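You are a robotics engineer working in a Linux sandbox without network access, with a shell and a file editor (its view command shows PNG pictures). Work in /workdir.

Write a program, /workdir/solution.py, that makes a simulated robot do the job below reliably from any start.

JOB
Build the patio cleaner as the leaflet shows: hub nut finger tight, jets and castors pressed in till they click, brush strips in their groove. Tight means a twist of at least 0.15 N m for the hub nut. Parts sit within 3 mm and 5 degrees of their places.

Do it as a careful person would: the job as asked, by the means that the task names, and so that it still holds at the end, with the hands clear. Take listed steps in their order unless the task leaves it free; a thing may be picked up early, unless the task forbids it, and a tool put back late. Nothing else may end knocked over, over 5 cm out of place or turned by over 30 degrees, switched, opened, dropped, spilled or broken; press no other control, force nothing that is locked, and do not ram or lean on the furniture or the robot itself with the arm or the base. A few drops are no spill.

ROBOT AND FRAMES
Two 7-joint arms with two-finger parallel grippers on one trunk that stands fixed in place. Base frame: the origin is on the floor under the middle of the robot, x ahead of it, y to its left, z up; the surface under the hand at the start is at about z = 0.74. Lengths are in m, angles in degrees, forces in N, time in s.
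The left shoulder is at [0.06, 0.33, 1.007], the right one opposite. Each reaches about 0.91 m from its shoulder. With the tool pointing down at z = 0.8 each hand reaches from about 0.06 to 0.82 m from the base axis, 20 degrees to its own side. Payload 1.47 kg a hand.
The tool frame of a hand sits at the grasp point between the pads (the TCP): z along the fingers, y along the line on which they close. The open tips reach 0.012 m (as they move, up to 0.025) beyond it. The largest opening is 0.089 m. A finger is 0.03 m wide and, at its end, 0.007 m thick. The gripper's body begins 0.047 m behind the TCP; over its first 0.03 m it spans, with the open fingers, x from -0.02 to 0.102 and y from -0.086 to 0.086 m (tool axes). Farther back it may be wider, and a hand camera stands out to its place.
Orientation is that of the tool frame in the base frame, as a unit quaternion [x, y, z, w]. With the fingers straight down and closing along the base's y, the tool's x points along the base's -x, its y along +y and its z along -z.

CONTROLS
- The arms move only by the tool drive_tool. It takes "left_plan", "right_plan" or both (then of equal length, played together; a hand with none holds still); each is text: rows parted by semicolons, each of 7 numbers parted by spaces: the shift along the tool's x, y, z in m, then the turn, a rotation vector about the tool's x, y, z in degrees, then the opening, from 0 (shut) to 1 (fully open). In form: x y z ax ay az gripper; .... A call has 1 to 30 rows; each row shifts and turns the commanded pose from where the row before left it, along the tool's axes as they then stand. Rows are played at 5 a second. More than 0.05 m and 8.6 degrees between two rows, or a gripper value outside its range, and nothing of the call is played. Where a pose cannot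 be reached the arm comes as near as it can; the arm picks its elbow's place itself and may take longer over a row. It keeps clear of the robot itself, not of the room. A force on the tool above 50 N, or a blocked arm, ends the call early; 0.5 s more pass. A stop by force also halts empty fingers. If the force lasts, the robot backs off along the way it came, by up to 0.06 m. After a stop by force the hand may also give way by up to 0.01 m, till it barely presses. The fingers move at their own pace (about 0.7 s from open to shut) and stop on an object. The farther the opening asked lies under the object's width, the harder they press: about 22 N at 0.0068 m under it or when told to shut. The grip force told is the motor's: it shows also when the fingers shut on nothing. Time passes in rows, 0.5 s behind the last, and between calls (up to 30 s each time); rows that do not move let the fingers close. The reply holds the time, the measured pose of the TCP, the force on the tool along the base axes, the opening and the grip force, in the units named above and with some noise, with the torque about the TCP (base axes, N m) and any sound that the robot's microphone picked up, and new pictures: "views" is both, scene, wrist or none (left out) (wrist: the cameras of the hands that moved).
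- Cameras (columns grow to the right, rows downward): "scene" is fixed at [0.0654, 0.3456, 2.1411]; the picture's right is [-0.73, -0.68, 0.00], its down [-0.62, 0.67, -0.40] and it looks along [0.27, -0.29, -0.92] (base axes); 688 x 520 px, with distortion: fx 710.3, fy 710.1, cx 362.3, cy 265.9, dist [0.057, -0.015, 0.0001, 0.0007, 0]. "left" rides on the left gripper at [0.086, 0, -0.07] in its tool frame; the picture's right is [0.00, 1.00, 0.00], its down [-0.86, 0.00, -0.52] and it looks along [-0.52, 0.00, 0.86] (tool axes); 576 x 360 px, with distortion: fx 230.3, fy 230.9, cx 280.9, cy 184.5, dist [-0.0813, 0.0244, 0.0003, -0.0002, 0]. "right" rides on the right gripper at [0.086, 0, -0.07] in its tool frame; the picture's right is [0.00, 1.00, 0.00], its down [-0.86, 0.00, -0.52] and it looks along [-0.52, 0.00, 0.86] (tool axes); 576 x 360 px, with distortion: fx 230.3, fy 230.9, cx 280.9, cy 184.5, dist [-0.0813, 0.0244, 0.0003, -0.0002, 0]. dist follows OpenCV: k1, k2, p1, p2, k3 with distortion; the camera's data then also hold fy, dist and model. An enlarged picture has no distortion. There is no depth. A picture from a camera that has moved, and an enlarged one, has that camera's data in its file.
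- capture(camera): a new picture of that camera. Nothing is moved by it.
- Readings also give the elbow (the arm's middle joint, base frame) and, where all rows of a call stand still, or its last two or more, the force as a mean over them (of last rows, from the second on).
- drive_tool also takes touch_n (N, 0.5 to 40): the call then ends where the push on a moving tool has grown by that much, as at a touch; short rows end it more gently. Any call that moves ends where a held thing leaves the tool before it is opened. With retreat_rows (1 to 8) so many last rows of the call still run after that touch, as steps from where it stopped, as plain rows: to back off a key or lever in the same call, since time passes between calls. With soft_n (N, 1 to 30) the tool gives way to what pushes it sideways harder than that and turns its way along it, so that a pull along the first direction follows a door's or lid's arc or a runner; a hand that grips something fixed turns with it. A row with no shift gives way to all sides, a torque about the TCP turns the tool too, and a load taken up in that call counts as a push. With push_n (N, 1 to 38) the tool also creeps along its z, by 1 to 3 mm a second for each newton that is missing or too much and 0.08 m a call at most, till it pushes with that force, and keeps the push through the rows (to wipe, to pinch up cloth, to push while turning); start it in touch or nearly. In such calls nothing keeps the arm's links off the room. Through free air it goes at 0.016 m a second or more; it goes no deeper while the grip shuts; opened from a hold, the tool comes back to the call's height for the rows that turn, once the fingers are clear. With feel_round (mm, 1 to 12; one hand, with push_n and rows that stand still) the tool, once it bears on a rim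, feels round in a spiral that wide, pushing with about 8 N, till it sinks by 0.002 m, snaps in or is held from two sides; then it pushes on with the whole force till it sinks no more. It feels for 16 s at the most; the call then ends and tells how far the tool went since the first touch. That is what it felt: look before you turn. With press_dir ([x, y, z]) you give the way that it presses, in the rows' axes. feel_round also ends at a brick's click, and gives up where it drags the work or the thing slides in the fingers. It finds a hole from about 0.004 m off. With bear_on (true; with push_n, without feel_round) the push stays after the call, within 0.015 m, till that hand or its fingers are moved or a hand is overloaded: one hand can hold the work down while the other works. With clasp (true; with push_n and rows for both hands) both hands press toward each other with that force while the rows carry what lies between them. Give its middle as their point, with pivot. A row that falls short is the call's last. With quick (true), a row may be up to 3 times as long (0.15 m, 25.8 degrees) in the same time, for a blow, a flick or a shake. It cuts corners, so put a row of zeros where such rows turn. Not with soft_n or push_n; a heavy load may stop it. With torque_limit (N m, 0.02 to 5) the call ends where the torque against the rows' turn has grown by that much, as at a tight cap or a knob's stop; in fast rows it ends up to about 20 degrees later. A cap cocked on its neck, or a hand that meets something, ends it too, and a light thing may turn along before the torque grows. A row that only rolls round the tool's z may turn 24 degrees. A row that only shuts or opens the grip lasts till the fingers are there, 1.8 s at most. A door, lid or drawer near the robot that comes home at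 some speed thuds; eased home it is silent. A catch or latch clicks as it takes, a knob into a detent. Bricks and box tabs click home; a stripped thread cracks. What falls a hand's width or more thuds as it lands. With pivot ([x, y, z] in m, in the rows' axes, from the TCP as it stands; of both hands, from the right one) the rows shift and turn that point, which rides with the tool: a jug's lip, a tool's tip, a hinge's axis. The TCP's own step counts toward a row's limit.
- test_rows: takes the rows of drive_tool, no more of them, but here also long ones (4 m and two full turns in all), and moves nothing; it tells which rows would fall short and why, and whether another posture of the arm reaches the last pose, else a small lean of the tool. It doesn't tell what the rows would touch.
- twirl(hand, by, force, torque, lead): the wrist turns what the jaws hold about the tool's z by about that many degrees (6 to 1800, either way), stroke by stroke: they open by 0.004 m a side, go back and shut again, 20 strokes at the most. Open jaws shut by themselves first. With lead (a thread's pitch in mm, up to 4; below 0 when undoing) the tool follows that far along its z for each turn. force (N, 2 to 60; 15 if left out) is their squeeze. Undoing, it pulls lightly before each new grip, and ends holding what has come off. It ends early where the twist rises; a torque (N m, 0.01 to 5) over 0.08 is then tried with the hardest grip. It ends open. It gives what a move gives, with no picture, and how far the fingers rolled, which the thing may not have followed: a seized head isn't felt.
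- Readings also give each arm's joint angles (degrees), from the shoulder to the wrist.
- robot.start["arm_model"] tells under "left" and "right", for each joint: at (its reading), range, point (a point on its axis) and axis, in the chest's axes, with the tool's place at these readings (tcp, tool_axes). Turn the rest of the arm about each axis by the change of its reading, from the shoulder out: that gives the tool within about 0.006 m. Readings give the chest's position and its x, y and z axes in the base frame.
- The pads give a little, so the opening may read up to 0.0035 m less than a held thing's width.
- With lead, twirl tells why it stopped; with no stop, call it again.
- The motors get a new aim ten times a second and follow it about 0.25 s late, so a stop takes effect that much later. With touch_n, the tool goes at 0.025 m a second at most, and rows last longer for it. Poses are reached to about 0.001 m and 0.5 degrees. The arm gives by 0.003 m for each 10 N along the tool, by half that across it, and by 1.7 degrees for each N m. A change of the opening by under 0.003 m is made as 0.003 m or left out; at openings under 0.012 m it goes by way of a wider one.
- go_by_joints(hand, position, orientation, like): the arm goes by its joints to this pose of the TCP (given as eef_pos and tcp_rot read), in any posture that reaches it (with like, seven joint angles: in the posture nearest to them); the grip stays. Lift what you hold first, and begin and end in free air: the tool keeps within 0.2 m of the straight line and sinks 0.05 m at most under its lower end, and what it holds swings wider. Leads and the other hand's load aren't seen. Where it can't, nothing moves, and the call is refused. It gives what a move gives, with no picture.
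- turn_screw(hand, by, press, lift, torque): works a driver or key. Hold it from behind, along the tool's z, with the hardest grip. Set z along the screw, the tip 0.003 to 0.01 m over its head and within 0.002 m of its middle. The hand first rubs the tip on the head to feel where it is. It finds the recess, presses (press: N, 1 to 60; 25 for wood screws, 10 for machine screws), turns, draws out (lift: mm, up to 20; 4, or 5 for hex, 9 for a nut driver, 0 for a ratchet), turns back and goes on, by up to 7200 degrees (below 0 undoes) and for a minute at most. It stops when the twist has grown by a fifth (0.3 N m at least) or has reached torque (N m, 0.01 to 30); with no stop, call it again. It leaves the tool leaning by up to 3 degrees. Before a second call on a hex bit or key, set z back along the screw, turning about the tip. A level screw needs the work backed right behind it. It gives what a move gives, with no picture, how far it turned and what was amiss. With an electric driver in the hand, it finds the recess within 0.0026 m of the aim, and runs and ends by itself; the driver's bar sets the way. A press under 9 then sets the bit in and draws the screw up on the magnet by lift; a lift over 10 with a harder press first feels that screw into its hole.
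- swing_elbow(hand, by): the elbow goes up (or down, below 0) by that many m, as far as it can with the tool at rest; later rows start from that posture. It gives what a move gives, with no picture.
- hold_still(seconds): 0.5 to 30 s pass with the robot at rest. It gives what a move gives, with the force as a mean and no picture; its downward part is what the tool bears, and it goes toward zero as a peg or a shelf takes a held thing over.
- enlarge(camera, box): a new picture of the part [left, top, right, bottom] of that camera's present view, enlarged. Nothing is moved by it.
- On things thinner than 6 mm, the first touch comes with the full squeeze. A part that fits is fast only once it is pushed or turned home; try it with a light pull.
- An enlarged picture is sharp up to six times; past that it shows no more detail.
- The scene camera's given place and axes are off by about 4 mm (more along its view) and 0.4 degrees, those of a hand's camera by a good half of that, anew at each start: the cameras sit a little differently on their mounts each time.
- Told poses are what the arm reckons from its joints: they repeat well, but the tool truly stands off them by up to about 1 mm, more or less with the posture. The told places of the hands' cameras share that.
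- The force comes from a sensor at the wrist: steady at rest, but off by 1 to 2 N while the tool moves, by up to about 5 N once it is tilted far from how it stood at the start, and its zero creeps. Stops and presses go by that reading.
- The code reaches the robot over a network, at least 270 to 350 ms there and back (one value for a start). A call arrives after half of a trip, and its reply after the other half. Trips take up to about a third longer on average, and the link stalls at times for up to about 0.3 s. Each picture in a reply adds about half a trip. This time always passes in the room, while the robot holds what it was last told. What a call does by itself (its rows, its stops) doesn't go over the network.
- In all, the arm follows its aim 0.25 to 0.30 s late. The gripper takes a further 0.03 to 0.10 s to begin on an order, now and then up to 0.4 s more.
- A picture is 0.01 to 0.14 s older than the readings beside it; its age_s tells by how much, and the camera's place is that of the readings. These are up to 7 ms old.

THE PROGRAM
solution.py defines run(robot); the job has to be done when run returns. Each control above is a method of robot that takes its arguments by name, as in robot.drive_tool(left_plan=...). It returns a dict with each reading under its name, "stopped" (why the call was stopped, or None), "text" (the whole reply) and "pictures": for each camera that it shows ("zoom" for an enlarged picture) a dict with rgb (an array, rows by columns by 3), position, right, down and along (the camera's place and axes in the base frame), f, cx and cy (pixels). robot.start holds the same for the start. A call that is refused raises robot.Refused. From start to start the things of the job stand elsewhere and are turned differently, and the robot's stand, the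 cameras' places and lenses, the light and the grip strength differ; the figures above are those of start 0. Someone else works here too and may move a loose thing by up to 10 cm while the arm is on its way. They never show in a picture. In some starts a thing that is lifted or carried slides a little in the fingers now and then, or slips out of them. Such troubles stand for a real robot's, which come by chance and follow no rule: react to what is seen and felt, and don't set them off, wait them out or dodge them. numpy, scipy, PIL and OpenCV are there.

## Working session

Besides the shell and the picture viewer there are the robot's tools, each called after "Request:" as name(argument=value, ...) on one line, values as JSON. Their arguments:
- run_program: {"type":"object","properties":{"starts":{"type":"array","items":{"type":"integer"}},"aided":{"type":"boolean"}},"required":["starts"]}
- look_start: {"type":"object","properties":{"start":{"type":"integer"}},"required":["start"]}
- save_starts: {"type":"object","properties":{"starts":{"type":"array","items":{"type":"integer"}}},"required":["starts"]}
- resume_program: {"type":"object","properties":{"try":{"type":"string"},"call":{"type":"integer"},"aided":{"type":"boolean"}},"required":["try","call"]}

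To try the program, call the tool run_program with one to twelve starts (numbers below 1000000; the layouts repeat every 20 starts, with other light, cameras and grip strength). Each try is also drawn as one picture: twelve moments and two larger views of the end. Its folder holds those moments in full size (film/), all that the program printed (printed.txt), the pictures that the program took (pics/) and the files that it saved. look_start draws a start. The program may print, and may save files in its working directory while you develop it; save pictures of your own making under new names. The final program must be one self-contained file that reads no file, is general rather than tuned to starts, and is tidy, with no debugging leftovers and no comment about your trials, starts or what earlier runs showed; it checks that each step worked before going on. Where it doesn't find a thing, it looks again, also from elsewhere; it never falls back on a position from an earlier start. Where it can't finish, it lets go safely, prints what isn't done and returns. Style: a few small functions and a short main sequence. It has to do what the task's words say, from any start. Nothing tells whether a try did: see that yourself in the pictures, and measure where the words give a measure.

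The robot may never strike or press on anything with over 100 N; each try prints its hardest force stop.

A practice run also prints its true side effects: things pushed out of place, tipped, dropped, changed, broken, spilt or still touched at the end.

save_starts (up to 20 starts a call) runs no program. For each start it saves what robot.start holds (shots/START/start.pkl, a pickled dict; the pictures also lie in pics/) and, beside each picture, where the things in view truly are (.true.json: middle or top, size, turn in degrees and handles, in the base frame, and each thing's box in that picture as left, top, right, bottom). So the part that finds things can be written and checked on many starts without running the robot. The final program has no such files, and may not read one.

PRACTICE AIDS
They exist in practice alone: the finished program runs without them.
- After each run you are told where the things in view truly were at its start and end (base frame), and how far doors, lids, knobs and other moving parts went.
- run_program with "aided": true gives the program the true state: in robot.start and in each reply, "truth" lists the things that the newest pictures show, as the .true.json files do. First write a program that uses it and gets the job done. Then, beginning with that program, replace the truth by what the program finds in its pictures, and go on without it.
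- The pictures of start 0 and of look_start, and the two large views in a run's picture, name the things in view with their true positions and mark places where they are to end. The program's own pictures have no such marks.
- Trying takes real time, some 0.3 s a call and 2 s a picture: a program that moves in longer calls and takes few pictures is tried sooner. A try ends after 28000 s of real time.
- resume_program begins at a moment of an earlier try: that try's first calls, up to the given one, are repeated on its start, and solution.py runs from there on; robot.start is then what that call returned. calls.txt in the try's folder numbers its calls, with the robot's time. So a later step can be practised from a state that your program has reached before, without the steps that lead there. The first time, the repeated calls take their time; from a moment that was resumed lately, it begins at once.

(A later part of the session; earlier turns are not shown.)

```bash
cd /workdir && cat src/g_job.py
```

```text
def choose_way(hands, world, part, attempt):
    """The easiest way to take a part to a seat, or else to a place from which it can be taken there."""
    room, seats, daring = Room(world), release_poses(world, part.kind), 40 if attempt % 3 == 2 else 20
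    ways = [way for hand in hands if world.is_due(part.kind)
            for way in transfers(hand, room, part, pinches(part)[0], daring, seats)]
    if all(way.cost > 12 for way in ways):
        places, costs = lay_downs(hands, world, part, 480)
        ways += [way._replace(to_seat=False) for hand in hands for rank, pinch in enumerate(pinches(part))
                 for way in transfers(hand, room, part, pinch, daring, places, costs + 4 + 2 * attempt + 3 * rank)]
    for way in sorted(ways, key=lambda way: way.cost + way.hand.is_parked()):
        take_turn(way.hand, world)
        if way.hand.can_reach(raised(way.start, 90), way.start, raised(way.start, 90), raised(way.end, 60), way.end):
            return way


def hardship(hand, world, poses):
    """How hard poses are for a hand that has to open a little in them."""
    return np.minimum(Room(world).burden(hand, poses, release_skin(hand.width)), hand.effort(poses) + 500)


def fingertips_on(hand, world, point, slants):
    """The easiest pose of the tool with its fingertips on a point."""
    outward = shift(*point) @ turn('z', azimuth(point - hand.shoulder))
    poses = np.array([outward @ turn('y', -slant) @ downward(roll) @ shift(0, 0, -fingertips(hand.width))
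                      for slant in slants for roll in range(-90, 91, 30)])
    return poses[hardship(hand, world, poses).argmin()]


# ---------------------------------------------------------------- looking around

def park(hand, world):
    if not hand.is_parked():
        travel(hand, world, hand.rest)
        hand.unwind(hand.rest)


def take_turn(hand, world):
    """Parks the other hand; on a hand's first turn, its camera is calibrated on the deck."""
    park(hand.other, world)
    if hand.grey is None:
        bearing, deck = azimuth(world.deck[:3, 3] - hand.shoulder), around(world.deck[:3, 3] + 40 * UP, 100, 100)
        pictures = [one_view(hand, world, deck, apply(turn('z', bearing + roll), (out, 0, 250)), [bearing + roll])
                    for roll, out in ((-100, 80), (0, -30), (100, 80))]
        hand.mount, hand.grey, world.deck = calibrate(pictures, world.deck)
        if hand.other.grey is None:
            world.lay_out(world.deck)


def find_workplace(hand):
    """Finds the deck and the leaflet, from one place after another; None if they don't show."""
    for x, y in ((520, 0), (480, 80), (560, -80)):
        target = np.array([x, y, BOARD])
        hand.unwind(view_pose(target, np.array([-40, 60, 450]), -20))
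        deck, clear = find_deck(hand.picture(around(target, 170, 240)))
        if clear > 0.3:
            world = World(deck)
            take_turn(hand, world)
            beyond = around(deck[:3, 3] + (240, 0, 70), 110, 290, 60)
            picture = one_view(hand, world, beyond, np.array([-270, 60 + y, 340]), [-10])
            world.leaflet, clear = find_leaflet(picture, world.deck)
            if clear > 0.35:
                return world


def take_turn_at(hands, world, place):
    """Gives the turn to the hand that is nearer to a place, with its fingers out of its camera's way."""
    hand = min(hands, key=lambda hand: length(place - hand.shoulder) + 60 * hand.is_parked())
    take_turn(hand, world)
    hand.grip(FULL_OPENING)
    return hand


def scan(hands, world, places, sideways=0):
    """Looks for the missing kinds of parts on a patch of the table round each place."""
    for place in places:
        offset = (world.deck[:3, 3] - place) * (0.25, 0.1, 0) + (0, sideways, 330)
        picture = one_view(take_turn_at(hands, world, place), world, around(place, 110, 185), offset, [0])
        world.add(find_parts([picture], world, [kind for kind in STANCES if world.lacks(kind)]))


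def survey(hands, world, sideways):
    """Looks over the whole table; what is seen now counts for more than what was seen before."""
    world.phantoms = []
    world.doubt(world.loose)
    patches = [(x, y, 0) for y, way in ((300, 1), (0, -1), (-300, 1)) for x in (-120, 50, 220)[::way]]
    scan(hands, world, apply(world.board, patches), sideways)


def search_round(hands, world, place):
    world.doubt([part for part in world.loose if length(part.place - place) < 150])
    scan(hands, world, [np.array([place[0] + step, place[1], BOARD]) for step in (60, -60)])


def room_of(points, margin):
    return np.vstack([points[::7] + corner for corner in around(0, margin, margin)])


def inspect(hand, world, part):
    """The part as two close views show it; None if it isn't there."""
    pictures, = two_views(hand, world, room_of(part.cloud, 12))
    found = [refine(pictures, world, part.kind, part.pose), *find_parts(pictures, world, [part.kind])]
    return max((other for other in found if other.quality > 0.38 and length(other.middle - part.middle) < 25),
               key=lambda other: other.quality, default=None)


def deck_room(world):
    return apply(world.deck, np.vstack([DECK.cloud[::40], around(58 * UP, 6, 6)]))


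def overlooks_deck(pose):
    return apply(pose, MOUNT[:3, 3])[2] > BOARD + 110


def follow_deck(world, pictures, widely=True):
    """Brings the poses of the deck and of the bar on it up to date; tells whether the deck was about where expected."""
    shape = world.deck_shape()
    guess, _ = fit(pictures, shape, world.deck, (3, 3, 1, 0.1, 0.1, 1), span=12 if widely else 4)
    pose, clear = spin_fit(pictures, shape, guess, range(-45, 45, 3) if widely else [0])
    if clear < 0.3:
        return False
    world.deck = shift(*pose[:2, 3], np.clip(pose[2, 3], BOARD - 1.5, BOARD + 1.5)) @ turn('z', azimuth(pose[:3, 0]))
    for bar in world.bar_poses():
        pose, _ = spin_fit(pictures, SHAPES['bar'], bar, range(-90, 90, 3) if widely else [0])
        world.turn_bar(azimuth(pose[:3, 0]) - azimuth(bar[:3, 0]))
    return True


def refind_deck(hand, world):
    for height in (260, 330, 420):
        picture = one_view(hand, world, around(world.deck[:3, 3], height / 2, height / 2), np.array([-30, 0, height]))
        if follow_deck(world, [picture]):
            break
        pose, clear = find_deck(picture, azimuth(world.deck[:3, 0]))
        if clear > 0.3:
            world.deck = pose


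def look_at_seat(hand, world, part):
    """A part that was put on a seat, as it shows there now."""
    before = inverse(world.deck) @ part.pose
    hand.grip(FULL_OPENING)
    for _ in range(3):
        seat = world.seat_of(Part(part.kind, world.deck @ before))
        clouds = np.vstack([apply(pose, part.shape.cloud) for pose in (seat, world.deck @ before)])
        close, wide = two_views(hand, world, room_of(clouds, 14), deck_room(world))
        if not follow_deck(world, wide):
            refind_deck(hand, world)
        elif length((world.seat_of(Part(part.kind, world.deck @ before)) - seat)[:3, 3]) < 12:
            break
    seat = world.seat_of(Part(part.kind, world.deck @ before))
    guesses = [seat @ turn('z', yaw) for yaw in (range(-30, 31, 3) if part.kind == 'bar' else (0,))]
    guesses += [raised(seat, 4), world.deck @ before]
    return Part(part.kind, *best_of(fit(close, part.shape, guess, (2, 3), span=2) for guess in guesses))


def measure_held(hand):
    """Brings the pose of the held part up to date, as it may have slid in the fingers."""
    part, pivot = hand.held, (fingertips(hand.width) - 6) * UP
    pictures = [hand.picture(apply(hand.aim, room_of(part.cloud, 6))).from_tool()]
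    if part.kind == 'strip':
        guesses = [about(pivot, turn('z', yaw)) @ part.pose for yaw in np.arange(-4.5, 5, 1.5)]
        part.pose, _ = best_of(judge(pictures, part.shape, guess, (1, 0.3, 1, 0.5, 0.5, 1.5)) for guess in guesses)
    else:
        doubt, pitches = (2 if part.kind in ('bar', *LYING) else 0.3, 0.3, 2, 1.5, 4, 2), np.arange(-15, 16, 5)
        fits = [fit(pictures, part.shape, about(pivot, turn('y', pitch)) @ part.pose, doubt, 3 * (part.kind != 'bar'))
                for pitch in pitches]
        part.pose, _ = best_of((pose, clear - abs(pitch) / 1000) for (pose, clear), pitch in zip(fits, pitches))
        if doubt[0] > 1:
            part.pose, _ = fit(pictures, part.shape, part.pose, doubt, reaches=(0.8, 0.5, 0.4))


# ---------------------------------------------------------------- handling

def let_go(hand, back=0):
    """Opens the fingers a little and draws them out, sideways off a strip's end; gives the part as it was held."""
    aside = hand.held.middle[0] * (hand.width > 20)
    part, hand.held = Part(hand.held.kind, hand.aim @ hand.held.pose), None
    hand.grip(hand.width + 8)
    clear = hand.aim @ (shift(-45 * np.sign(aside), 0, 0) if abs(aside) > 30 else shift(0, 0, -back))
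    hand.move(clear, raised(clear, 15), stride=6)
    hand.move(raised(hand.aim, 40))
    return part


def pick(hand, world, part, way):
    """Takes a part, if it still lies where it was seen."""
    back = shift(0, 0, -28)
    hand.grip(way.width + 14)
    if not travel(hand, world, raised(way.start @ back, 17)):
        return
    pose, clear = fit([hand.picture(room_of(part.cloud, 6))], part.shape, part.pose, (1, 1, 0.4, 0.5, 0.5, 2), span=2)
    if clear < 0.35:
        return
    goal = pose @ inverse(part.pose) @ way.start
    hand.grip(way.opening)
    hand.move(goal @ back)
    if hand.move(goal, stride=4, touch_n=4) or (inverse(hand.aim) @ goal)[2, 3] < 2:
        hand.grip(0)
    if hand.holds(way.width):
        hand.held = Part(part.kind, inverse(hand.aim) @ pose)
        hand.move(raised(hand.aim, 12), stride=6)
    else:
        hand.setbacks.append(goal)
        hand.grip(way.opening)
        hand.move(hand.aim @ back, raised(hand.aim @ back, 22), stride=10)


def shove(hand, world, part):
    """Pushes a part that can't be gripped where it is; gives it as it should then lie."""
    paths, costs = shoves(hand, world, part)
    start, _, end = paths[costs.argmin()]
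    hand.grip(0)
    if costs.min() == np.inf or not travel(hand, world, raised(start, 35)):
        return Part(part.kind, part.pose, 0.1)
    if hand.move(start, stride=4, touch_n=3):
        hand.move(end, stride=4, touch_n=6)
    pushed = (hand.aim - start)[:3, 3] * (0.9, 0.9, 0)
    hand.move(raised(hand.aim, 40))
    hand.setbacks.append(start)
    return Part(part.kind, shift(*pushed) @ part.pose)


def swing_bar(hands, world, angle):
    """Turns the built-in bar between the open fingers, to uncover what may lie under it."""
    hand, opening = take_turn_at(hands, world, world.deck[:3, 3]), 22
    paths = np.array([[bar @ turn('z', step) @ shift(arm, 0, 5 + fingertips(opening)) @ downward(yaw)
                       for step in np.linspace(0, angle, 20)]
                      for bar in world.bar_poses() for arm in (50, -50) for yaw in (0, 180)])
    path = paths[hand.effort(paths).max(1).argmin()]
    hand.grip(opening)
    if travel(hand, world, raised(path[0], 30)) and hand.move(path[0], stride=4, touch_n=3):
        hand.move(*path, touch_n=6)
        world.turn_bar(wrap(heading(hand.aim) - heading(path[0])))
    hand.move(raised(hand.aim, 40))
    hand.grip(FULL_OPENING)
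    refind_deck(hand, world)


def hand_over(giver, world):
    """Passes a strip that is held by an end to the other hand, which takes its wall; gives the hand that has it."""
    taker, strip, back = giver.other, giver.held, shift(0, 0, -60)
    width, frames = pinches(strip)[0]
    grips = sorted(strip.pose @ frames @ turn('x', 180) @ shift(0, 0, 8 - fingertips(width)),
                   key=lambda grip: -abs(grip[0, 3]))
    facing = [shift(x, 0, 930) @ turn('z', -giver.sign * yaw) @ turn('y', -50) @ downward(roll)
              for x in (370, 410, 450) for yaw in (60, 75, 90) for roll in (90, -90)]
    pose, grip = min(itertools.product(facing, grips[:2]), key=lambda p: giver.effort(p[0]) + taker.effort(p[0] @ p[1]))
    taker.grip(width + 24)
    if travel(giver, world, pose) and travel(taker, world, pose @ grip @ back):
        taker.move(pose @ grip, stride=5, touch_n=4)
        taker.grip(0)
        if taker.holds(width):
            giver.held, taker.held = None, Part('strip', inverse(taker.aim) @ pose @ strip.pose)
            giver, taker = taker, giver
        taker.grip(taker.width + 24)
        taker.move(taker.aim @ back, stride=10)
    park(taker, world)
    return giver


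def lay_down(hand, world, picked):
    """Lays the held part where it is handy for a new grip; gives it as it should then lie, or None if it is lost."""
    targets, extra = lay_downs((hand, hand.other), world, picked, 4000)
    ends = targets @ inverse(hand.held.pose)
    end = ends[np.argmin(extra + hardship(hand, world, ends))]
    descent = 30 + 12 * (picked.kind == 'strip') if travel(hand, world, raised(end, 30)) else 300
    if hand.held:
        hand.move(raised(hand.aim, -descent), stride=2, touch_n=3)
    if hand.held:
        part = let_go(hand, 25)
        return Part(part.kind, world.rested(part))


def line_up(hand, world):
    """Brings the held part over a free seat; gives the tool's pose for letting it go, or None."""
    kind, measured = hand.held.kind, False
    rise = ENTRY[kind][0] - ENTRY[kind][1] + 15
    for _ in range(6):
        ends = release_poses(world, kind) @ inverse(hand.held.pose)
        changes = np.array([length(difference(hand.aim, raised(end, rise))) for end in ends])
        costs = hardship(hand, world, ends) + measured * np.minimum(changes, 30) / 5
        best = costs.argmin()
        if costs[best] >= 50:
            return None
        if measured and changes[best] < 10:
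            return ends[best]
        measured = travel(hand, world, raised(ends[best], rise))
        if not hand.holds(GRIPPED[kind][1]):
            return None
        measure_held(hand)
        if overlooks_deck(hand.aim) and not follow_deck(world, [hand.picture(deck_room(world))], widely=False):
            refind_deck(hand, world)
            measured = False
        if not hand.held:
            return None


def touch_down(hand, end, height, past, stride, force):
    """Comes down on a pose from a height, and a little past it if nothing is felt; gives how far over it that ends."""
    hand.drive(hand.route([raised(end, height)]) + [raised(end, height)])
    hand.move(raised(end, -past), stride=stride, touch_n=force)
    return hand.aim[2, 3] - end[2, 3]


def lower_in(hand, end):
    """Lowers the held part onto its seat, pushing and then feeling round if it catches; tells whether it went in."""
    depth = ENTRY[hand.held.kind][0] - ENTRY[hand.held.kind][1]
    if touch_down(hand, end, depth + 4, 0, 2, 6) < 2:
        return True
    if hand.held:
        hand.push(8, min(1 + (hand.aim - end)[2, 3] / 6, 6))
    if hand.held and hand.aim[2, 3] > end[2, 3] + 0.6:
        hand.push(8, 1, feel_round=3)
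    return hand.aim[2, 3] < end[2, 3] + max(0.6, depth - 8)


def lower_strip(hand, end, again):
    """Lowers the held strip into the groove; tells whether it went in.

    The hand's camera can't tell how far a strip has slid down in the fingers; a touch above the rim does.
    """
    depth = ENTRY['strip'][0]
    height = touch_down(hand, end, depth + 4, 2, 2, 6)
    if height > depth + 1.5 and hand.held:
        hand.held.pose = inverse(hand.aim) @ raised(hand.aim @ hand.held.pose, depth - height)
        return False
    if height > 2 and hand.held:
        hand.push(8, 1 + height / 6)
    if hand.aim[2, 3] > end[2, 3] + 2 and hand.held and again:
        hand.push(8, 1, feel_round=3)
    return hand.aim[2, 3] < end[2, 3] + (depth - 2 if again else 2)


def tap_in(hand, end):
    """Taps the held nut on the spindle's top, off and then round its middle; tells whether it sank onto the tip."""
    spots = [(0, 4.5), (0, 0), (1.6, 0), (-1.6, 0), (0.8, 1.4), (-0.8, -1.4), (-0.8, 1.4), (0.8, -1.4), (3, 0), (-3, 0)]
    top = -np.inf
    for spot in spots:
        aside = shift(*apply(downward(heading(end)), (*spot, 0)))
        height = touch_down(hand, aside @ end, 6, 4, 1, 3)
        if not hand.held or height < top - 1.3:
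            return True
        top = max(top, height)
        hand.move(raised(hand.aim, 3))
    return False


def put_in(hand, world):
    """Puts the held part on a seat; gives it as it was let go there, or None."""
    kind = hand.held.kind
    for attempt in range(3):
        end = line_up(hand, world) if hand.held else None
        if end is None:
            return None
        went_in = (tap_in(hand, end) if kind == 'nut' else
                   lower_strip(hand, end, attempt > 0) if kind == 'strip' else lower_in(hand, end))
        if went_in and hand.held:
            return let_go(hand)
        hand.move(raised(hand.aim, 15), stride=5)


def screw_down(hand, world, nut):
    """Runs the nut down the spindle; tells whether it came tight, twice over."""
    width, tight = GRIPPED['nut'][1], 0
    hand.grip(width + 10)
    pose = fingertips_on(hand, world, nut.place + 4.5 * UP, (0,))
    if not travel(hand, world, raised(pose, 25)):
        return False
    hand.move(pose, stride=4, touch_n=4)
    hand.grip(0)
    for _ in range(6 * hand.holds(width)):
        running = hand.call('twirl', by=720, force=15, torque=0.2, lead=1.5)
        tight = tight + 1 if 'torque asked for' in str(hand.reply['stopped']) else 0
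        if tight == 2 or not (running or tight):
            break
    hand.grip(width + 14)
    hand.move(raised(hand.aim, 50))
    return tight == 2


def press_home(hand, world, part):
    """Presses with the shut fingertips on top of a part, harder and harder; tells whether it clicked."""
    hand.grip(0)
    hand.clicked = False
    top = np.r_[part.place[:2], world.seat_of(part)[2, 3] + part.shape.cloud[:, 2].max()]
    pose = fingertips_on(hand, world, top, (0, 10, 20))
    if not travel(hand, world, raised(pose, 15)):
        return False
    hand.move(pose, stride=3, touch_n=3)
    for force in (14, 19, 24, 30, 36):
        if not hand.clicked and hand.aim[2, 3] > pose[2, 3] - 9:
            hand.push(force, 1.4)
    hand.move(raised(hand.aim, 30))
    return hand.clicked


def is_seated(world, part, height=2.2, tilt=4.5):
    """Whether a part is on a free seat, no more than this much too high and tilted."""
    offset = part.place - world.seat_of(part)[:3, 3]
    return (part.quality > 0.35 and length(offset[:2]) < 4 and -3 < offset[2] < height
            and angle_between(part.pose[:3, 2], UP) < (2 if part.kind == 'strip' else tilt))


def secure(hand, world, part):
    """Makes a part fast on its seat, checks it and notes it as built in; gives it as it then shows, or None."""
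    tight = part.kind == 'nut' and screw_down(hand, world, part)
    clicked = part.kind in LYING and press_home(hand, world, part)
    seen = look_at_seat(hand, world, part)
    if (tight and is_seated(world, seen, 4, 10)) if part.kind == 'nut' else (clicked or is_seated(world, seen)):
        pose = seen.pose if part.kind == 'bar' else world.seat_of(seen)
        world.built.append(Part(part.kind, inverse(world.deck) @ pose))
    return seen if seen.quality > 0.35 else None


# ---------------------------------------------------------------- the job

def fetch(hand, world, part, way):
    """Picks a part up and takes it to a seat or to a handier place; gives it as it then lies, if that is known."""
    if way.to_seat and not overlooks_deck(raised(way.end, 15)):
        refind_deck(hand, world)
    pick(hand, world, part, way)
    if not hand.held:
        world.doubt([part])
        return part
    if way.to_seat and (seated := put_in(hand, world)):
        return secure(hand, world, seated)
    world.snags.append(part.middle)
    if is_cradled(part) and hand.held:
        hand = hand_over(hand, world)
        part = Part(part.kind, hand.aim @ hand.held.pose) if hand.held else part
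    return hand.held and lay_down(hand, world, part)


def handle(hands, world, sighted, attempt):
    """Takes the next step toward building in a part."""
    hand, lacking = take_turn_at(hands, world, sighted.place), world.lacks(sighted.kind)
    part = inspect(hand, world, sighted)
    world.loose.remove(sighted)
    if part is None:
        if sighted.quality < 1:
            world.phantoms.append(sighted)
        return search_round(hands, world, sighted.place)
    slack = (12 if attempt % 3 else 6, 10) if part.kind in ('nut', *LYING) else ()
    if world.is_due(part.kind) and is_seated(world, part, *slack):
        part = secure(hand, world, part)
    elif way := choose_way(hands, world, part, attempt):
        hand, part = way.hand, fetch(way.hand, world, part, way)
    elif attempt % 4 < 3 and (angle := world.swing_from(part)):
        swing_bar(hands, world, angle)
    else:
        part = shove(hand, world, part)
    if world.lacks(sighted.kind) == lacking:
        world.add([part] if part else [])
        if not part or part.quality < 0.4:
            search_round(hands, world, part.place if part else hand.aim[:3, 3])


def install(hands, world, kind):
    """Builds in one more part of a kind, after a setback clearing its neighbours away; tells whether that worked."""
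    lacking = world.lacks(kind)
    for attempt in range(16):
        known = [part for part in world.loose if part.kind == kind]
        if known:
            handle(hands, world, attempt % 2 and world.crowding(known[0]) or known[0], attempt)
        else:
            if attempt % 2 and world.bar_poses():
                swing_bar(hands, world, 60)
            survey(hands, world, (0, 70, -70)[attempt % 3])
        if world.lacks(kind) < lacking:
            return True
    return False


def run(robot):
    left, right = hands = Hand(robot, 'left'), Hand(robot, 'right')
    left.other, right.other = right, left
    right.unwind(right.rest)
    world = find_workplace(left)
    if world is None:
        return print('Not done: anything, as the deck and the leaflet were not found.')
    if not all(install(hands, world, kind) for kind in COUNTS for _ in range(COUNTS[kind])):
        print('Not done:', ', '.join(f'{world.lacks(kind)} x {kind}' for kind in COUNTS if world.lacks(kind)))
    for hand in hands:
        park(hand, world)
```

```bash
cd /workdir && sed -n 20,45p src/c_sight.py && cat dev/wrap.py && cat dev/trace.py
```

```text
        self.focal, self.centre = data['f'], np.array([data['cx'], data['cy']])
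        sharp, soft = (cv2.GaussianBlur(data['rgb'].astype(np.float32), (0, 0), blur) + 12 for blur in (1, 5))
        self.slope = [cv2.Sobel(sharp, -1, dx, 1 - dx) / 8 / soft for dx in (1, 0)]
        self.log = np.log(sharp)
        red, light, blue = np.moveaxis(self.log - (np.log(140) if grey is None else grey), -1, 0).astype(np.float32)
        red, blue = red - light, blue - light
        plain = ramp(red, -0.22, -0.1) * ramp(red, 0.4, 0.25) * ramp(blue, -0.35, -0.2) * ramp(blue, 0.2, 0.1)
        self.density = self.focal / (self.eye[2] - BOARD)
        lighter = light - cv2.blur(light, (int(50 * self.density),) * 2)
        glare = ramp(sharp[..., :2].min(-1), 250, 262)
        self.colours = {'red': ramp(red, 0.3, 0.55), 'teal': ramp(red, -0.15, -0.3), 'dark': -light,
                        'blue': ramp(blue, 0.12, 0.25) * ramp(red, -0.4, -0.28),
                        'brass': np.maximum(ramp(blue, -0.25, -0.42), 0.7 * glare),
                        'black': plain * ramp(light, -0.45, -0.8),
                        'grey': plain * ramp(np.minimum(lighter, light + 0.6), -0.05, -0.2),
                        'white': plain * ramp(lighter, 0.08, 0.25)}
        self.colours['shiny'] = np.maximum(self.colours['brass'], 0.8 * ramp(light, 0.2, 0.35))

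    def from_tool(self):
        """The same picture with the tool's frame in place of the base's."""
        other = copy.copy(self)
        other.camera = inverse(self.tool) @ self.camera
        other.eye = other.camera[:3, 3]
        return other

    def project(self, points, camera=None):


# ======== dev wrapper
import pickle, time, builtins
np.set_printoptions(precision=1, suppress=True, linewidth=220)
LOG = open('log.txt', 'w')
def log(*a):
    builtins.print('%6.1f' % (SPY[0].t if SPY else 0), *a, file=LOG, flush=True)
SPY = []
MID = {'castor': (0, 0, 6), 'jet': (0, 0, 1.5), 'bearing': (0, 0, 5), 'sleeve': (0, 0, 5), 'nut': (0, 0, 6.5), 'bar': (0, 0, 8), 'strip': (0, -12.3, 15.5), 'deck': (0, 0, 29)}
PLAIN = ('eef_pos', 'tcp_rot', 'ft_force', 'torque', 'grip_width', 'gripper_force', 'joint angles', 'elbow')
class Spy:
    def __init__(s, robot):
        s.r, s.start, s.Refused, s.n, s.k, s.t, s.truth = robot, robot.start, robot.Refused, 0, 0, 0, []
        SPY.append(s)
    def __getattr__(s, name):
        def f(**kw):
            try: r = getattr(s.r, name)(**kw)
            except s.Refused as e: log('   REFUSED', name, e); raise
            s.n += 1; s.t = r.get('t', s.t) or s.t
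            if name == 'enlarge':
                s.k += 1; s.truth = r.get('truth') or []; r['pictures']['zoom']['truth'] = s.truth; r['pictures']['zoom']['k'] = s.k
                return r
            side = kw.get('hand') or ('left' if 'left_plan' in kw else 'right')
            extra = ['touched' if 'changed by as much' in l else l[:150] for l in r['text'].split('\n') if not l.startswith(('chest', 't:')) and l.split(':')[0].split('_', 1)[-1] not in PLAIN and 'joints allow' not in l and 'mean force' not in l and 'stops so far' not in l and 'every row is in reach' not in l]
            opts = {k: v for k, v in kw.items() if 'plan' not in k and k not in ('hand', 'press_dir', 'position', 'like', 'orientation')}
            if name == 'test_rows':
                if extra: log('   #%d test_rows' % s.n, extra[:1])
            elif (extra or opts) and name != 'swing_elbow':
                log('   #%d %s %s' % (s.n, side[0], name if name != 'drive_tool' else ''), opts, np.array(r[side + '_eef_pos']) * 1000, 'w%.1f' % (r[side + '_grip_width'] * 1000), 'F', np.array(r[side + '_ft_force']), 'q', np.round(r[side + '_joint angles']).astype(int), extra)
            return r
        return f
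def versus(kind, pose, truth=None):
    c = apply(pose, MID[kind]); T = [t for t in (SPY[0].truth if truth is None else truth) if kind in t['name']]
    if not T: return '%s %s (no truth)' % (kind, c)
    t = min(T, key=lambda t: length(np.array(t['centre']) * 1000 - c))
    return '%s %s err %s tilt %.0f/%d yaw %.1f/%.1f' % (kind, c.round().astype(int), c - np.array(t['centre']) * 1000, angle_between(pose[:3, 2], UP), t['tilt'], azimuth(pose[:3, 0]), t['yaw'])
_init = Picture.__init__
def _pinit(s, data, mount=MOUNT, grey=None):
    _init(s, data, mount, grey); s.truth = data.get('truth'); s.k = data.get('k')
    d = {k: v for k, v in data.items()}; d['mount'], d['grey'] = mount, grey
    pickle.dump(d, open('z%03d.pkl' % s.k, 'wb'))
Picture.__init__ = _pinit
def keep(name, **kw): pickle.dump(kw, open(name + '.pkl', 'wb'))


_PREV = {}
def trace(name, show):
    f = globals()[name]
    def g(*a, **k):
        t0 = time.process_time(); _PREV[name + '_in'] = copy.copy(getattr(a[0], 'held', None)); r = f(*a, **k)
        try: msg = show(r, *a, **k)
        except Exception as e: msg = 'SHOWERR %r' % e
        if msg is not None: log('%s z%d #%d [%.0fs]' % (name, SPY[0].k, SPY[0].n, time.process_time() - t0), msg)
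        return r
    globals()[name] = g
def state(world): return dict(deck=world.deck, board=world.board, leaflet=world.leaflet, loose=[(p.kind, p.pose, p.quality) for p in world.loose], built=[(p.kind, p.pose, p.quality) for p in world.built])
def _toolstr(h, T): return '%s %s lean %.0f cam%+.0f roll %.0f' % (h.side[0], T[:3, 3].round().astype(int), angle_between(T[:3, 2], -UP), np.degrees(np.arcsin(T[2, 0])), wrap(heading(T) - azimuth(T[:3, 3] - h.shoulder)))
def _insp(r, h, w, p):
    keep('insp%03d' % (SPY[0].k - 1), kind=p.kind, pose=p.pose, found=r and r.pose, **state(w))
    return 'NONE for %s %s q%.2f' % (p.kind, p.place.round(), p.quality) if r is None else '%s q%.2f' % (versus(r.kind, r.pose), r.quality)
def _fp(r, pics, w, kinds):
    if len(pics) == 1: keep('tile%03d' % pics[0].k, **state(w))
def _mh(r, h):
    g = _PREV['measure_held_in']
    keep('held%03d' % SPY[0].k, kind=g.kind, guess=g.pose, pose=h.held.pose, width=h.width)
    return '%s q%.2f slide %s' % (versus(g.kind, h.aim @ h.held.pose), _PREV['fit'][1], difference(g.pose, h.held.pose))
def _cw(r, hs, w, p, *a):
    if r is None: return 'NONE'
    return 'c%.1f %s w%.0f+%.0f in hand %s%s' % (r.cost, _toolstr(r.hand, r.start), r.width, r.opening - r.width, apply(inverse(r.start) @ p.pose, GRIPPED[p.kind][0] * UP), '' if r.to_seat else ' RELAY ' + _toolstr(r.hand, r.end))
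_fit = fit
def fit(*a, **k):
    _PREV['fit'] = _fit(*a, **k); return _PREV['fit']
trace('find_workplace', lambda r, h: r and '%s %s %.0f' % (r.deck[:2, 3], r.leaflet[:2, 3], azimuth(r.leaflet[:3, 0])))
trace('calibrate', lambda r, *a: '%s %s' % (difference(MOUNT, r[0]), versus('deck', r[2])))
trace('find_parts', _fp)
trace('scan', lambda r, h, w, *a: ' '.join('%s(%d,%d)%.2f' % (p.kind[:3], *p.place[:2], p.quality) for p in w.loose))
trace('inspect', _insp)
trace('choose_way', _cw)
trace('pick', lambda r, h, w, p, g: '%s w%.1f fit q%.2f d %s' % ('ok' if h.held else 'FAILED', h.width, _PREV['fit'][1], difference(p.pose, _PREV['fit'][0])))
trace('measure_held', _mh)
trace('follow_deck', lambda r, w, pics, *a, **k: (keep('deck%03d' % pics[-1].k, ks=[p.k for p in pics], **state(w)), '%s %s' % (r, versus('deck', w.deck, pics[-1].truth)))[1])
trace('line_up', lambda r, h, *a: 'LOST' if r is None else _toolstr(h, r))
trace('lower_in', lambda r, h, end, *a: '%s off %s' % (r, h.aim[:3, 3] - end[:3, 3]))
trace('lower_strip', lambda r, h, end, *a: '%s off %s' % (r, h.aim[:3, 3] - end[:3, 3]))
trace('tap_in', lambda r, h, end, *a: '%s off %s' % (r, h.aim[:3, 3] - end[:3, 3]))
trace('lay_down', lambda r, h, w, p: 'LOST' if r is None else '%s %s tilt %.0f %s' % (r.kind, r.place, angle_between(r.pose[:3, 2], UP), _toolstr(h, h.aim)))
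trace('hand_over', lambda r, h, w: '%s -> %s %s' % (h.side, r.side, r.held and versus('strip', r.aim @ r.held.pose)))
trace('shove', lambda r, h, w, p: '%s from %s by %s q%.1f' % (p.kind, p.place, r.place - p.place, r.quality))
_let_go = let_go
def let_go(hand, back=0):
    if not back or hand.held.kind not in ('strip', 'bearing'): return _let_go(hand, back)
    aside = hand.held.middle[0] * (hand.width > 20)
    part, hand.held = Part(hand.held.kind, hand.aim @ hand.held.pose), None
    def snap_(tag):
        aim = hand.aim; hand.picture(room_of(part.cloud, 15)); hand.aim = aim
        log('  release', tag, 'z%d' % SPY[0].k, _toolstr(hand, hand.pose), 'w%.1f' % hand.width, versus(part.kind, part.pose))
    snap_('before'); hand.grip(hand.width + 8); snap_('opened')
    clear = hand.aim @ (shift(-45 * np.sign(aside), 0, 0) if abs(aside) > 30 else shift(0, 0, -back))
    hand.move(clear, raised(clear, 15), stride=6); snap_('back')
    hand.move(raised(hand.aim, 40))
    return part
trace('swing_bar', lambda r, h, w, a: 'SWUNG %.0f %s' % (a, versus('bar', w.bar_poses()[0])))
trace('press_home', lambda r, *a: r)
trace('screw_down', lambda r, *a: r)
trace('look_at_seat', lambda r, h, w, p: '%s q%.2f off %s %s' % (versus(r.kind, r.pose), r.quality, r.place - w.seat_of(r)[:3, 3], ['bar %.1f' % azimuth(p.pose[:3, 0]) for p in w.built if p.kind == 'bar' and r.kind == 'jet']))
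trace('travel', lambda r, h, w, g: None if r else 'SHORT %s miss %s q %s' % (_toolstr(h, g), difference(g, h.pose), np.round(h.angles).astype(int)))
def _inst(r, hs, w, k):
    _PREV['hands'], _PREV['world'] = hs, w
    keep('state%04d' % SPY[0].n, cal=[(h.mount, h.grey) for h in hs], **state(w)); return '======== %s %s' % (k, r)
trace('install', _inst)
_run = run
def run(robot):
    try: _run(Spy(robot))
    except Exception:
        import traceback; log(traceback.format_exc())
    finally:
        T = robot.capture(camera='scene').get('truth') or []
        log('END', SPY[0].n, [(t['name'].split()[-1], t['centre'], t['yaw'], t['tilt']) for t in T if 'deck' in t['name'] or 'bar' in t['name']])
```

```bash
cd /workdir && sed -i "s/'red': ramp(red, 0.3, 0.55), 'teal': ramp(red, -0.15, -0.3), 'dark': -light,/'red': ramp(red, 0.3, 0.55), 'dark': -light,/" src/c_sight.py && grep -n "'teal'" src/*.py; dev/mk.sh src/[a-g]_*.py dev/wrap.py dev/trace.py && python3 -m pyflakes solution.py 2>/dev/null | head; export OMP_NUM_THREADS=1; timeout 500 python3 dev/pt.py 2>&1 | tail -15
```

```text
Traceback (most recent call last):
  File "/workdir/dev/pt.py", line 56, in <module>
    for r in P.imap(one,sorted(sum([glob.glob('/workdir/runs/'+g) for g in sys.argv[1].split(',')],[]))): print(r,flush=True)
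                                                                           ~~~~~~~~^^^
IndexError: list index out of range
```

```bash
cd /workdir && cat src/a_base.py src/b_shapes.py src/e_hand.py
```

```text
"""Builds the patio cleaner: hub stack, jets, castors and brush strips.

Lengths are in mm, angles in degrees, forces in N. A pose is a 4 x 4 matrix in the base frame.
"""
import collections
import copy
import itertools

import cv2
import numpy as np
from scipy import ndimage
from scipy.optimize import least_squares
from scipy.spatial import ConvexHull, cKDTree
from scipy.spatial.transform import Rotation

TABLE, BOARD = 740.0, 750.0
UP = np.array([0.0, 0.0, 1.0])


# ---------------------------------------------------------------- geometry

def frame(axes=np.eye(3), origin=(0, 0, 0)):
    pose = np.eye(4)
    pose[:3, :3], pose[:3, 3] = axes, origin
    return pose


def shift(x, y, z):
    return frame(origin=(x, y, z))


def turn(axis, angle):
    return frame(Rotation.from_euler(axis, angle, degrees=True).as_matrix())


def nudge(step):
    """The pose of a shift and a rotation vector."""
    return frame(Rotation.from_rotvec(step[3:], degrees=True).as_matrix(), step[:3])


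def difference(a, b):
    """The shift and rotation vector, in the base's axes, that lead from pose a to pose b."""
    return np.r_[b[:3, 3] - a[:3, 3], Rotation.from_matrix(b[:3, :3] @ a[:3, :3].T).as_rotvec(degrees=True)]


def stepped(pose, step):
    """The pose that lies this difference away."""
    return frame(nudge(step)[:3, :3] @ pose[:3, :3], pose[:3, 3] + step[:3])


def apply(pose, points):
    return (np.reshape(points, (-1, 3)) @ pose[:3, :3].T + pose[:3, 3]).reshape(np.shape(points))


def inverse(pose):
    return frame(pose[:3, :3].T, -pose[:3, 3] @ pose[:3, :3])


def length(vectors):
    return np.sqrt(np.einsum('...i,...i', vectors, vectors))


def unit(vectors):
    return vectors / (length(vectors)[..., None] + 1e-12)


def azimuth(vector):
    return np.degrees(np.arctan2(vector[..., 1], vector[..., 0]))


def angle_between(a, b):
    return np.degrees(np.arccos(np.clip(unit(a) @ unit(b), -1, 1)))


def swing(a, b):
    """The shortest turn that takes one direction to another, as a rotation vector."""
    return unit(np.cross(a, b)) * angle_between(a, b)


def rotation(vector):
    return nudge(np.r_[0, 0, 0, vector])


def about(point, motion):
    """A motion made about this point in place of the origin."""
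    return shift(*point) @ motion @ shift(*np.negative(point))


def raised(pose, height):
    return shift(0, 0, height) @ pose


def around(centre, x, y, z=0):
    """The corners of a box with these half sizes."""
    return centre + np.array(list(itertools.product((-x, x), (-y, y), (-z, z))))


def wrap(angle):
    return (angle + 180) % 360 - 180


def spread(low, high, pitch):
    """The middles of equal steps, each at most a pitch long, between two values or points."""
    count = max(1, int(np.ceil(np.linalg.norm(np.subtract(high, low)) / pitch)))
    return np.linspace(low, high, 2 * count + 1)[1::2]


# ---------------------------------------------------------------- shapes of the parts

class Piece:
    """A turned body, given by rows of (height, bore radius, outer radius), over an arc about the y axis."""

    def __init__(self, colour, rows, place=np.eye(4), arc=360):
        self.colour, self.rows, self.place, self.arc = colour, np.array(rows, float), place, np.radians(arc)
        self.outline = self.rows[:, [2, 0]]
        self.section = np.vstack([self.outline, self.rows[::-1, [1, 0]]])
        self.sides = [(a, b) for a, b in zip(self.section, np.roll(self.section, 1, 0))
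                      if length(a - b) and a[0] + b[0]]

    def circle(self, radius, height, pitch):
        angles = spread(-self.arc / 2 * radius, self.arc / 2 * radius, pitch) / max(radius, 1e-6)
        out = np.c_[np.sin(angles), np.cos(angles), 0 * angles]
        return radius * out + height * UP, np.cross(UP, out)

    def line(self, a, b, angle, pitch):
        ends = [[r * np.sin(angle), r * np.cos(angle), z] for r, z in (a, b)]
        points = spread(*ends, pitch)
        return points, np.tile(unit(np.subtract(*ends)), (len(points), 1))

    def edges(self, eye, pitch):
        """Points on the creases and on the limbs as seen from the eye, and their directions."""
        eye = apply(inverse(self.place), eye)
        curves = [self.circle(r, z, pitch) for r, z in np.unique(self.section, axis=0) if r > 0]
        for a, b in zip(self.outline, self.outline[1:]):
            cosine = (a[0] + (b[0] - a[0]) / (b[1] - a[1]) * (eye[2] - a[1])) / (length(eye[:2]) + 1e-9)
            if abs(cosine) < 1 and self.arc > 6:
                curves += [self.line(a, b, np.arctan2(*eye[:2]) + s * np.arccos(cosine), pitch) for s in (1, -1)]
        if self.arc < 6 and len(self.outline) > 1:
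            curves += [self.line(a, b, s * self.arc / 2, pitch) for s in (1, -1) for a, b in self.sides]
        points, directions = map(np.vstack, zip(*curves))
        return apply(self.place, points), directions @ self.place[:3, :3].T

    def skin(self, pitch):
        """Points all over the surface, and their normals."""
        points, normals = [], []
        for a, b in self.sides:
            rise, run = unit(a - b)[::-1]
            for radius, height in spread(a, b, pitch):
                circle, directions = self.circle(radius, height, pitch)
                points.append(circle)
                normals.append(rise * np.cross(directions, UP) - run * UP)
        return apply(self.place, np.vstack(points)), np.vstack(normals) @ self.place[:3, :3].T

    def holds(self, points, margin=0.1):
        x, y, z = np.moveaxis(apply(inverse(self.place), points), -1, 0)
        heights, bores, radii = self.rows.T
        radius = np.hypot(x, y)
        return ((z > heights[0] + margin) & (z < heights[-1] - margin) & (np.abs(np.arctan2(x, y)) <= self.arc / 2)
                & (radius > np.interp(z, heights, bores) + margin) & (radius < np.interp(z, heights, radii) - margin))


class Shape:
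    """A rigid thing made of pieces. The gain makes up for edges that are faint by nature."""

    def __init__(self, pitch, *pieces, gain=1):
        self.pitch, self.pieces, self.gain = pitch, pieces, gain
        self.cloud = np.vstack([piece.skin(2.5)[0] for piece in pieces])
        self.paints = [(piece.colour, *piece.skin(2 * pitch)) for piece in pieces if piece.colour]

    def seen(self, points, eye):
        rays = points[:, None] + unit(eye - points)[:, None] * np.geomspace(0.4, 36, 14)[:, None]
        return ~np.any([piece.holds(rays).any(1) for piece in self.pieces], 0)

    def edges(self, eye):
        points, directions = map(np.vstack, zip(*[piece.edges(eye, self.pitch) for piece in self.pieces]))
        seen = self.seen(points, eye)
        return points[seen], directions[seen]


def face(bore, radius, height, place=np.eye(4), arc=360, colour=None):
    return Piece(colour, [(height, bore, radius)], place, arc)


def ring(bore, radius, height, inner, outer, place=np.eye(4), colour=None):
    """A ring with chamfers of these sizes on its inner and outer edges."""
    ends, depth = (bore + inner, radius - outer), max(inner, outer)
    return Piece(colour, [(0, *ends), (depth, bore, radius), (height - depth, bore, radius), (height, *ends)], place)


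def rule(x, y, yaw, size, breadth):
    """A straight line on the leaflet."""
    place = SLOPE @ shift(x, y, 0) @ turn('z', yaw) @ turn('y', 90)
    return Piece(None, [(0, 0, breadth / 2), (size, 0, breadth / 2)], place)


SLOPE = turn('y', -63)
LEAFLET_PRINT = Shape(4, face(0, 34, 0, SLOPE @ shift(47.5, -102, 0)),
                      rule(96, -203, 90, 406, 1.6), rule(7, 0, 0, 89, 1.6),
                      rule(0, -210, 90, 420, 0.2), rule(0, -210, 0, 130, 0.2), rule(0, 210, 0, 130, 0.2))
LUGS = [turn('z', angle) @ shift(136, 0, 0) for angle in (45, -45, 135, -135)]
DECK = Shape(3, face(0, 90.9, 5.5), face(17.2, 19.5, 13.7), face(103.7, 106.6, 41.2), face(115.1, 119.1, 41.2),
             *[face(0, 12, 41.2, lug @ turn('z', -90), 180) for lug in LUGS],
             *[face(0, 5.1, 40.8, lug) for lug in LUGS])
SOCKETS = [shift(x, 0, 15.6) for x in (83.1, -83.1)]
SHAPES = {
    'bearing': Shape(1.5, ring(6.2, 16, 10.2, 1, 0.8), face(9, 13.5, 10.2, colour='blue')),
    'sleeve': Shape(1.2, ring(6.2, 11.1, 10.2, 0.8, 0.6), face(7, 10.5, 10.2, colour='white')),
    'bar': Shape(1.5, ring(6.2, 14.6, 15.6, 0.8, 0.6),
                 Piece(None, [(-76, 0, 4.8), (76, 0, 4.8)], shift(0, 0, 7.3) @ turn('y', 90)),
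                 *[ring(4.6, 8.6, 14, 0.9, 0.5, socket @ shift(0, 0, -14)) for socket in SOCKETS],
                 *[face(5.5, 8.1, 0, socket, colour='shiny') for socket in SOCKETS], gain=1.3),
    'nut': Shape(1.5, ring(5.35, 13.9, 10.5, 0.3, 0.6, shift(0, 0, 2.4), 'brass'),
                 face(5.65, 13.3, 12.9, colour='brass'),
                 Piece(None, [(0, 6.2, 8.5), (0.85, 5.35, 9), (2.4, 5.35, 9)])),
    'jet': Shape(1, Piece('red', [(0, 0, 9), (11.6, 0, 8.45), (13, 0, 6.9)]), face(0, 3.5, 13.2),
                 Piece('brass', [(-10.3, 0, 3.3), (-9.1, 0, 4.5), (0, 0, 4.5)])),
    'castor': Shape(1.5, Piece('black', [(0, 0, 12.6), (17.8, 0, 12.6), (21, 0, 10.5)]),
                    Piece(None, [(21, 0, 9), (26.5, 0, 3.5)]),
                    Piece(None, [(-15.1, 0, 3.6), (-13.6, 0, 5), (0, 0, 5)])),
    'strip': Shape(2.5, Piece('grey', [(12.5, 108.7, 113.3), (31, 108, 114)], shift(0, -111, 0), 78),
                   Piece('brass', [(0, 107.2, 114.8), (12.5, 107.2, 114.8)], shift(0, -111, 0), 78.8)),
}



# ---------------------------------------------------------------- the hands

UPPER_ARM, FOREARM, WRIST_OFFSET, TOOL_LENGTH, FULL_OPENING = 297.7, 351.2, 76, 246.8, 89


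def downward(yaw):
    """The tool pointing down, with its camera toward this azimuth."""
    return turn('z', yaw) @ turn('x', 180)


def lean(pose):
    return swing(-UP, pose[:3, 2])


def heading(pose):
    """The yaw that a tool would have if it were set upright by the shortest way."""
    return np.degrees(np.arctan2(pose[..., 1, 0] + pose[..., 0, 1], pose[..., 0, 0] - pose[..., 1, 1]))


def fingertips(width):
    """How far the fingers reach beyond the TCP at an opening."""
    return np.sqrt(55 ** 2 - (width / 2 - 9) ** 2) - 30


def corner_angle(a, b, opposite):
    return np.arccos((a * a + b * b - opposite * opposite) / (2 * a * b))


class Hand:
    """One arm with its gripper and camera.

    The aim is the pose that it was last told to take. A held part has its pose in the tool's frame.
    """

    def __init__(self, robot, side):
        self.robot, self.side, self.sign = robot, side, 1 if side == 'left' else -1
        self.shoulder = np.array([60, 330 * self.sign, 1007])
        self.rest = shift(230, 530 * self.sign, 1030) @ downward(45 * self.sign)
        self.lens, self.mount, self.grey = robot.start['pictures'][side], MOUNT, None
        self.held, self.clicked, self.setbacks = None, False, []
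        self.note(robot.start)
        self.aim, self.opening = self.pose, self.width

    def note(self, reply):
        self.reply, self.width = reply, 1000 * reply[self.side + '_grip_width']
        self.angles = np.array(reply[self.side + '_joint angles'])
        self.clicked |= 'heard: snap' in reply['text'] or 'heard: click' in reply['text']
        self.pose = frame(Rotation.from_quat(reply[self.side + '_tcp_rot']).as_matrix(),
                          1000 * np.array(reply[self.side + '_eef_pos']))
        if self.width < 2:
            self.held = None

    def send(self, control, **arguments):
        """Uses a control of the robot and notes the reply; tells whether the call ran to its end."""
        try:
            self.note(getattr(self.robot, control)(**arguments))
        except self.robot.Refused:
            return False
        return not self.reply['stopped'] and 'out of reach' not in self.reply['text']

    def posture(self, poses):
        """The joint angles that reach poses with the elbow upright, and the wrist's place from the shoulder."""
        axis = poses[..., :3, 2]
        flange = poses[..., :3, 3] - self.shoulder - TOOL_LENGTH * axis
        hinge = unit(np.cross(flange, axis))
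        for _ in range(5):
            wrist = flange + WRIST_OFFSET * np.cross(hinge, axis)
            span = np.clip(length(wrist), 60, UPPER_ARM + FOREARM - 1)
            bearing, polar = np.radians(azimuth(wrist)), np.arccos(unit(wrist)[..., 2])
            upper = polar - corner_angle(UPPER_ARM, span, FOREARM) - 0.177
            lower = polar + corner_angle(FOREARM, span, UPPER_ARM) + 0.223
            forearm = np.stack([np.sin(lower) * np.cos(bearing), np.sin(lower) * np.sin(bearing), np.cos(lower)], -1)
            hinge = unit(np.cross(forearm, axis))
        twist, bend, roll = (np.arctan2((np.cross(a, b) * pivot).sum(-1), (a * b).sum(-1)) for a, b, pivot in (
            (np.cross(UP, forearm), hinge, forearm), (forearm, axis, hinge), (hinge, -poses[..., :3, 1], axis)))
        angles = np.stack([bearing, upper, 0 * upper, lower - upper, twist, bend, roll], -1)
        return np.degrees(angles) * np.resize([-self.sign, 1], 7), wrist

    def effort(self, poses):
        """How awkward poses are for the arm; infinite where they are out of its safe reach."""
        angles, wrist = self.posture(poses)
        twist, bend, roll = np.abs(np.moveaxis(angles, -1, 0)[4:])
        slant = angle_between(poses[..., :3, 2], -UP)
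        reach, ahead = length(wrist), wrist[..., 0]
        from_other_arm = np.hypot(ahead - 40, np.maximum(self.sign * wrist[..., 1] + 630, 0))
        margins = np.array([(638 - reach) / 40, (reach - 150) / 40, (ahead - 80) / 50, (from_other_arm - 240) / 40,
                            (120 - twist) / 50, (bend - 12) / 10, (155 - roll) / 30, (73 - slant) / 5])
        effort = (slant / 25) ** 2 + slant / 30 + (roll / 90) ** 2 + 4 * (np.maximum(1 - margins, 0) ** 2).sum(0)
        for pose in self.setbacks:
            effort += 8 * np.all(np.abs(poses - pose)[..., :2, :] < (0.3, 0.3, 0.3, 12), (-2, -1))
        return np.where(margins.min(0) > 0, effort, np.inf)

    def winding(self, pose, angles):
        """A pose's heading, counted on past half a turn where these joint angles have wound the wrist so far."""
        bearing = azimuth(pose[:3, 3] - TOOL_LENGTH * pose[:3, 2] - self.shoulder)
        rough = bearing + self.sign * (angles[4] * np.cos(np.radians(angles[5])) + angles[6])
        return rough + wrap(heading(pose) - rough)

    def route(self, goals, stride=45, angle=8.3):
        """Poses in small steps from the aim through the goals, by ways that the wrist has room for."""
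        poses, yaw = [self.aim], self.winding(self.aim, self.angles)
        for goal in goals:
            start, roll = poses[-1], wrap(heading(goal) - yaw)
            if abs(roll) > 20:
                roll = self.winding(goal, self.posture(goal)[0]) - yaw
            a, b, path = lean(start), lean(goal), goal[:3, 3] - start[:3, 3]
            midway = (a + b) / 2 * (a @ b > 0)
            tilt = 2 * max(length(a - midway), length(b - midway))
            for share in np.linspace(0, 1, 2 + int(max(length(path) / stride, (tilt + abs(roll)) / angle)))[1:]:
                leaning = midway + abs(2 * share - 1) * ((a if share < 0.5 else b) - midway)
                poses.append(nudge(np.r_[start[:3, 3] + share * path, leaning]) @ downward(yaw + share * roll))
            yaw += roll
        return poses[1:]

    def plan(self, poses):
        steps = [difference(np.eye(4), inverse(a) @ b) for a, b in zip([self.aim, *poses], poses)]
        rows = [(*step[:3] / 1000, *step[3:], self.opening / FULL_OPENING) for step in steps]
        return {self.side + '_plan': '; '.join(' '.join(f'{value:.5f}' for value in row) for row in rows)}

    def can_reach(self, *goals):
        try:
            return 'fall short' not in self.robot.test_rows(**self.plan(self.route(goals, 600, 45)))['text']
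        except self.robot.Refused:
            return False

    def drive(self, poses, **options):
        """Goes through the poses; tells whether it got to the last."""
        for first in range(0, len(poses), 30):
            if not self.send('drive_tool', **self.plan(poses[first:first + 30]), **options):
                self.aim = self.pose
                return False
            self.aim = poses[first:first + 30][-1]
        return True

    def move(self, *goals, stride=45, **options):
        return self.drive(self.route(goals, stride), **options)

    def catch_up(self):
        """Waits till the arm has caught up with its aim."""
        for _ in range(4):
            if length(difference(self.aim, self.pose)) < 2 or not self.drive([self.aim] * 2):
                break

    def call(self, control, **arguments):
        finished = self.send(control, hand=self.side, **arguments)
        self.aim = self.pose
        return finished

    def unwind(self, pose):
        """Goes by the joints to a pose high over the table, in the upright posture."""
        self.call('go_by_joints', position=list(pose[:3, 3] / 1000), like=list(self.posture(pose)[0]),
                  orientation=list(Rotation.from_matrix(pose[:3, :3]).as_quat()))

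    def grip(self, opening):
        if self.opening != min(opening, FULL_OPENING):
            self.opening = min(opening, FULL_OPENING)
            self.drive([self.aim])

    def is_parked(self):
        return length(self.aim[:3, 3] - self.rest[:3, 3]) < 20

    def holds(self, width):
        return self.opening == 0 and abs(self.width - width) < 3.5

    def push(self, force, seconds, **options):
        """Presses down; a hard push is aimed a little inward, because the arm gives outward under it."""
        way = unit(-UP - 0.2 * (force > 10) * unit((self.aim[:3, 3] - self.shoulder) * (1, 1, 0)))
        self.drive([self.aim] * round(5 * seconds), push_n=force, press_dir=list(way @ self.aim[:3, :3]), **options)
        self.aim = self.pose

    def picture(self, points):
        """An enlarged picture of the room that these points span."""
        local = apply(inverse(self.aim @ self.mount), points)
        lens, size = self.lens, np.array(self.lens['rgb'].shape[1::-1])
        matrix = np.array([[lens['f'], 0, lens['cx']], [0, lens['fy'], lens['cy']], [0, 0, 1]])
        rays = np.c_[np.clip(local[:, :2] / np.maximum(local[:, 2:], 1), -1.4, 1.4), np.ones(len(local))]
        pixels = cv2.projectPoints(rays, np.zeros(3), np.zeros(3), matrix, np.array(lens['dist']))[0][:, 0]
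        half = size / 2 * np.clip(np.max(np.ptp(pixels, axis=0) / size), 1 / 5, 1)
        middle = np.clip((pixels.min(0) + pixels.max(0)) / 2, half, size - half)
        reply = self.robot.enlarge(camera=self.side, box=[round(v) for v in np.r_[middle - half, middle + half]])
        picture = Picture(reply['pictures']['zoom'], self.mount, self.grey)
        self.aim = picture.tool
        return picture
```

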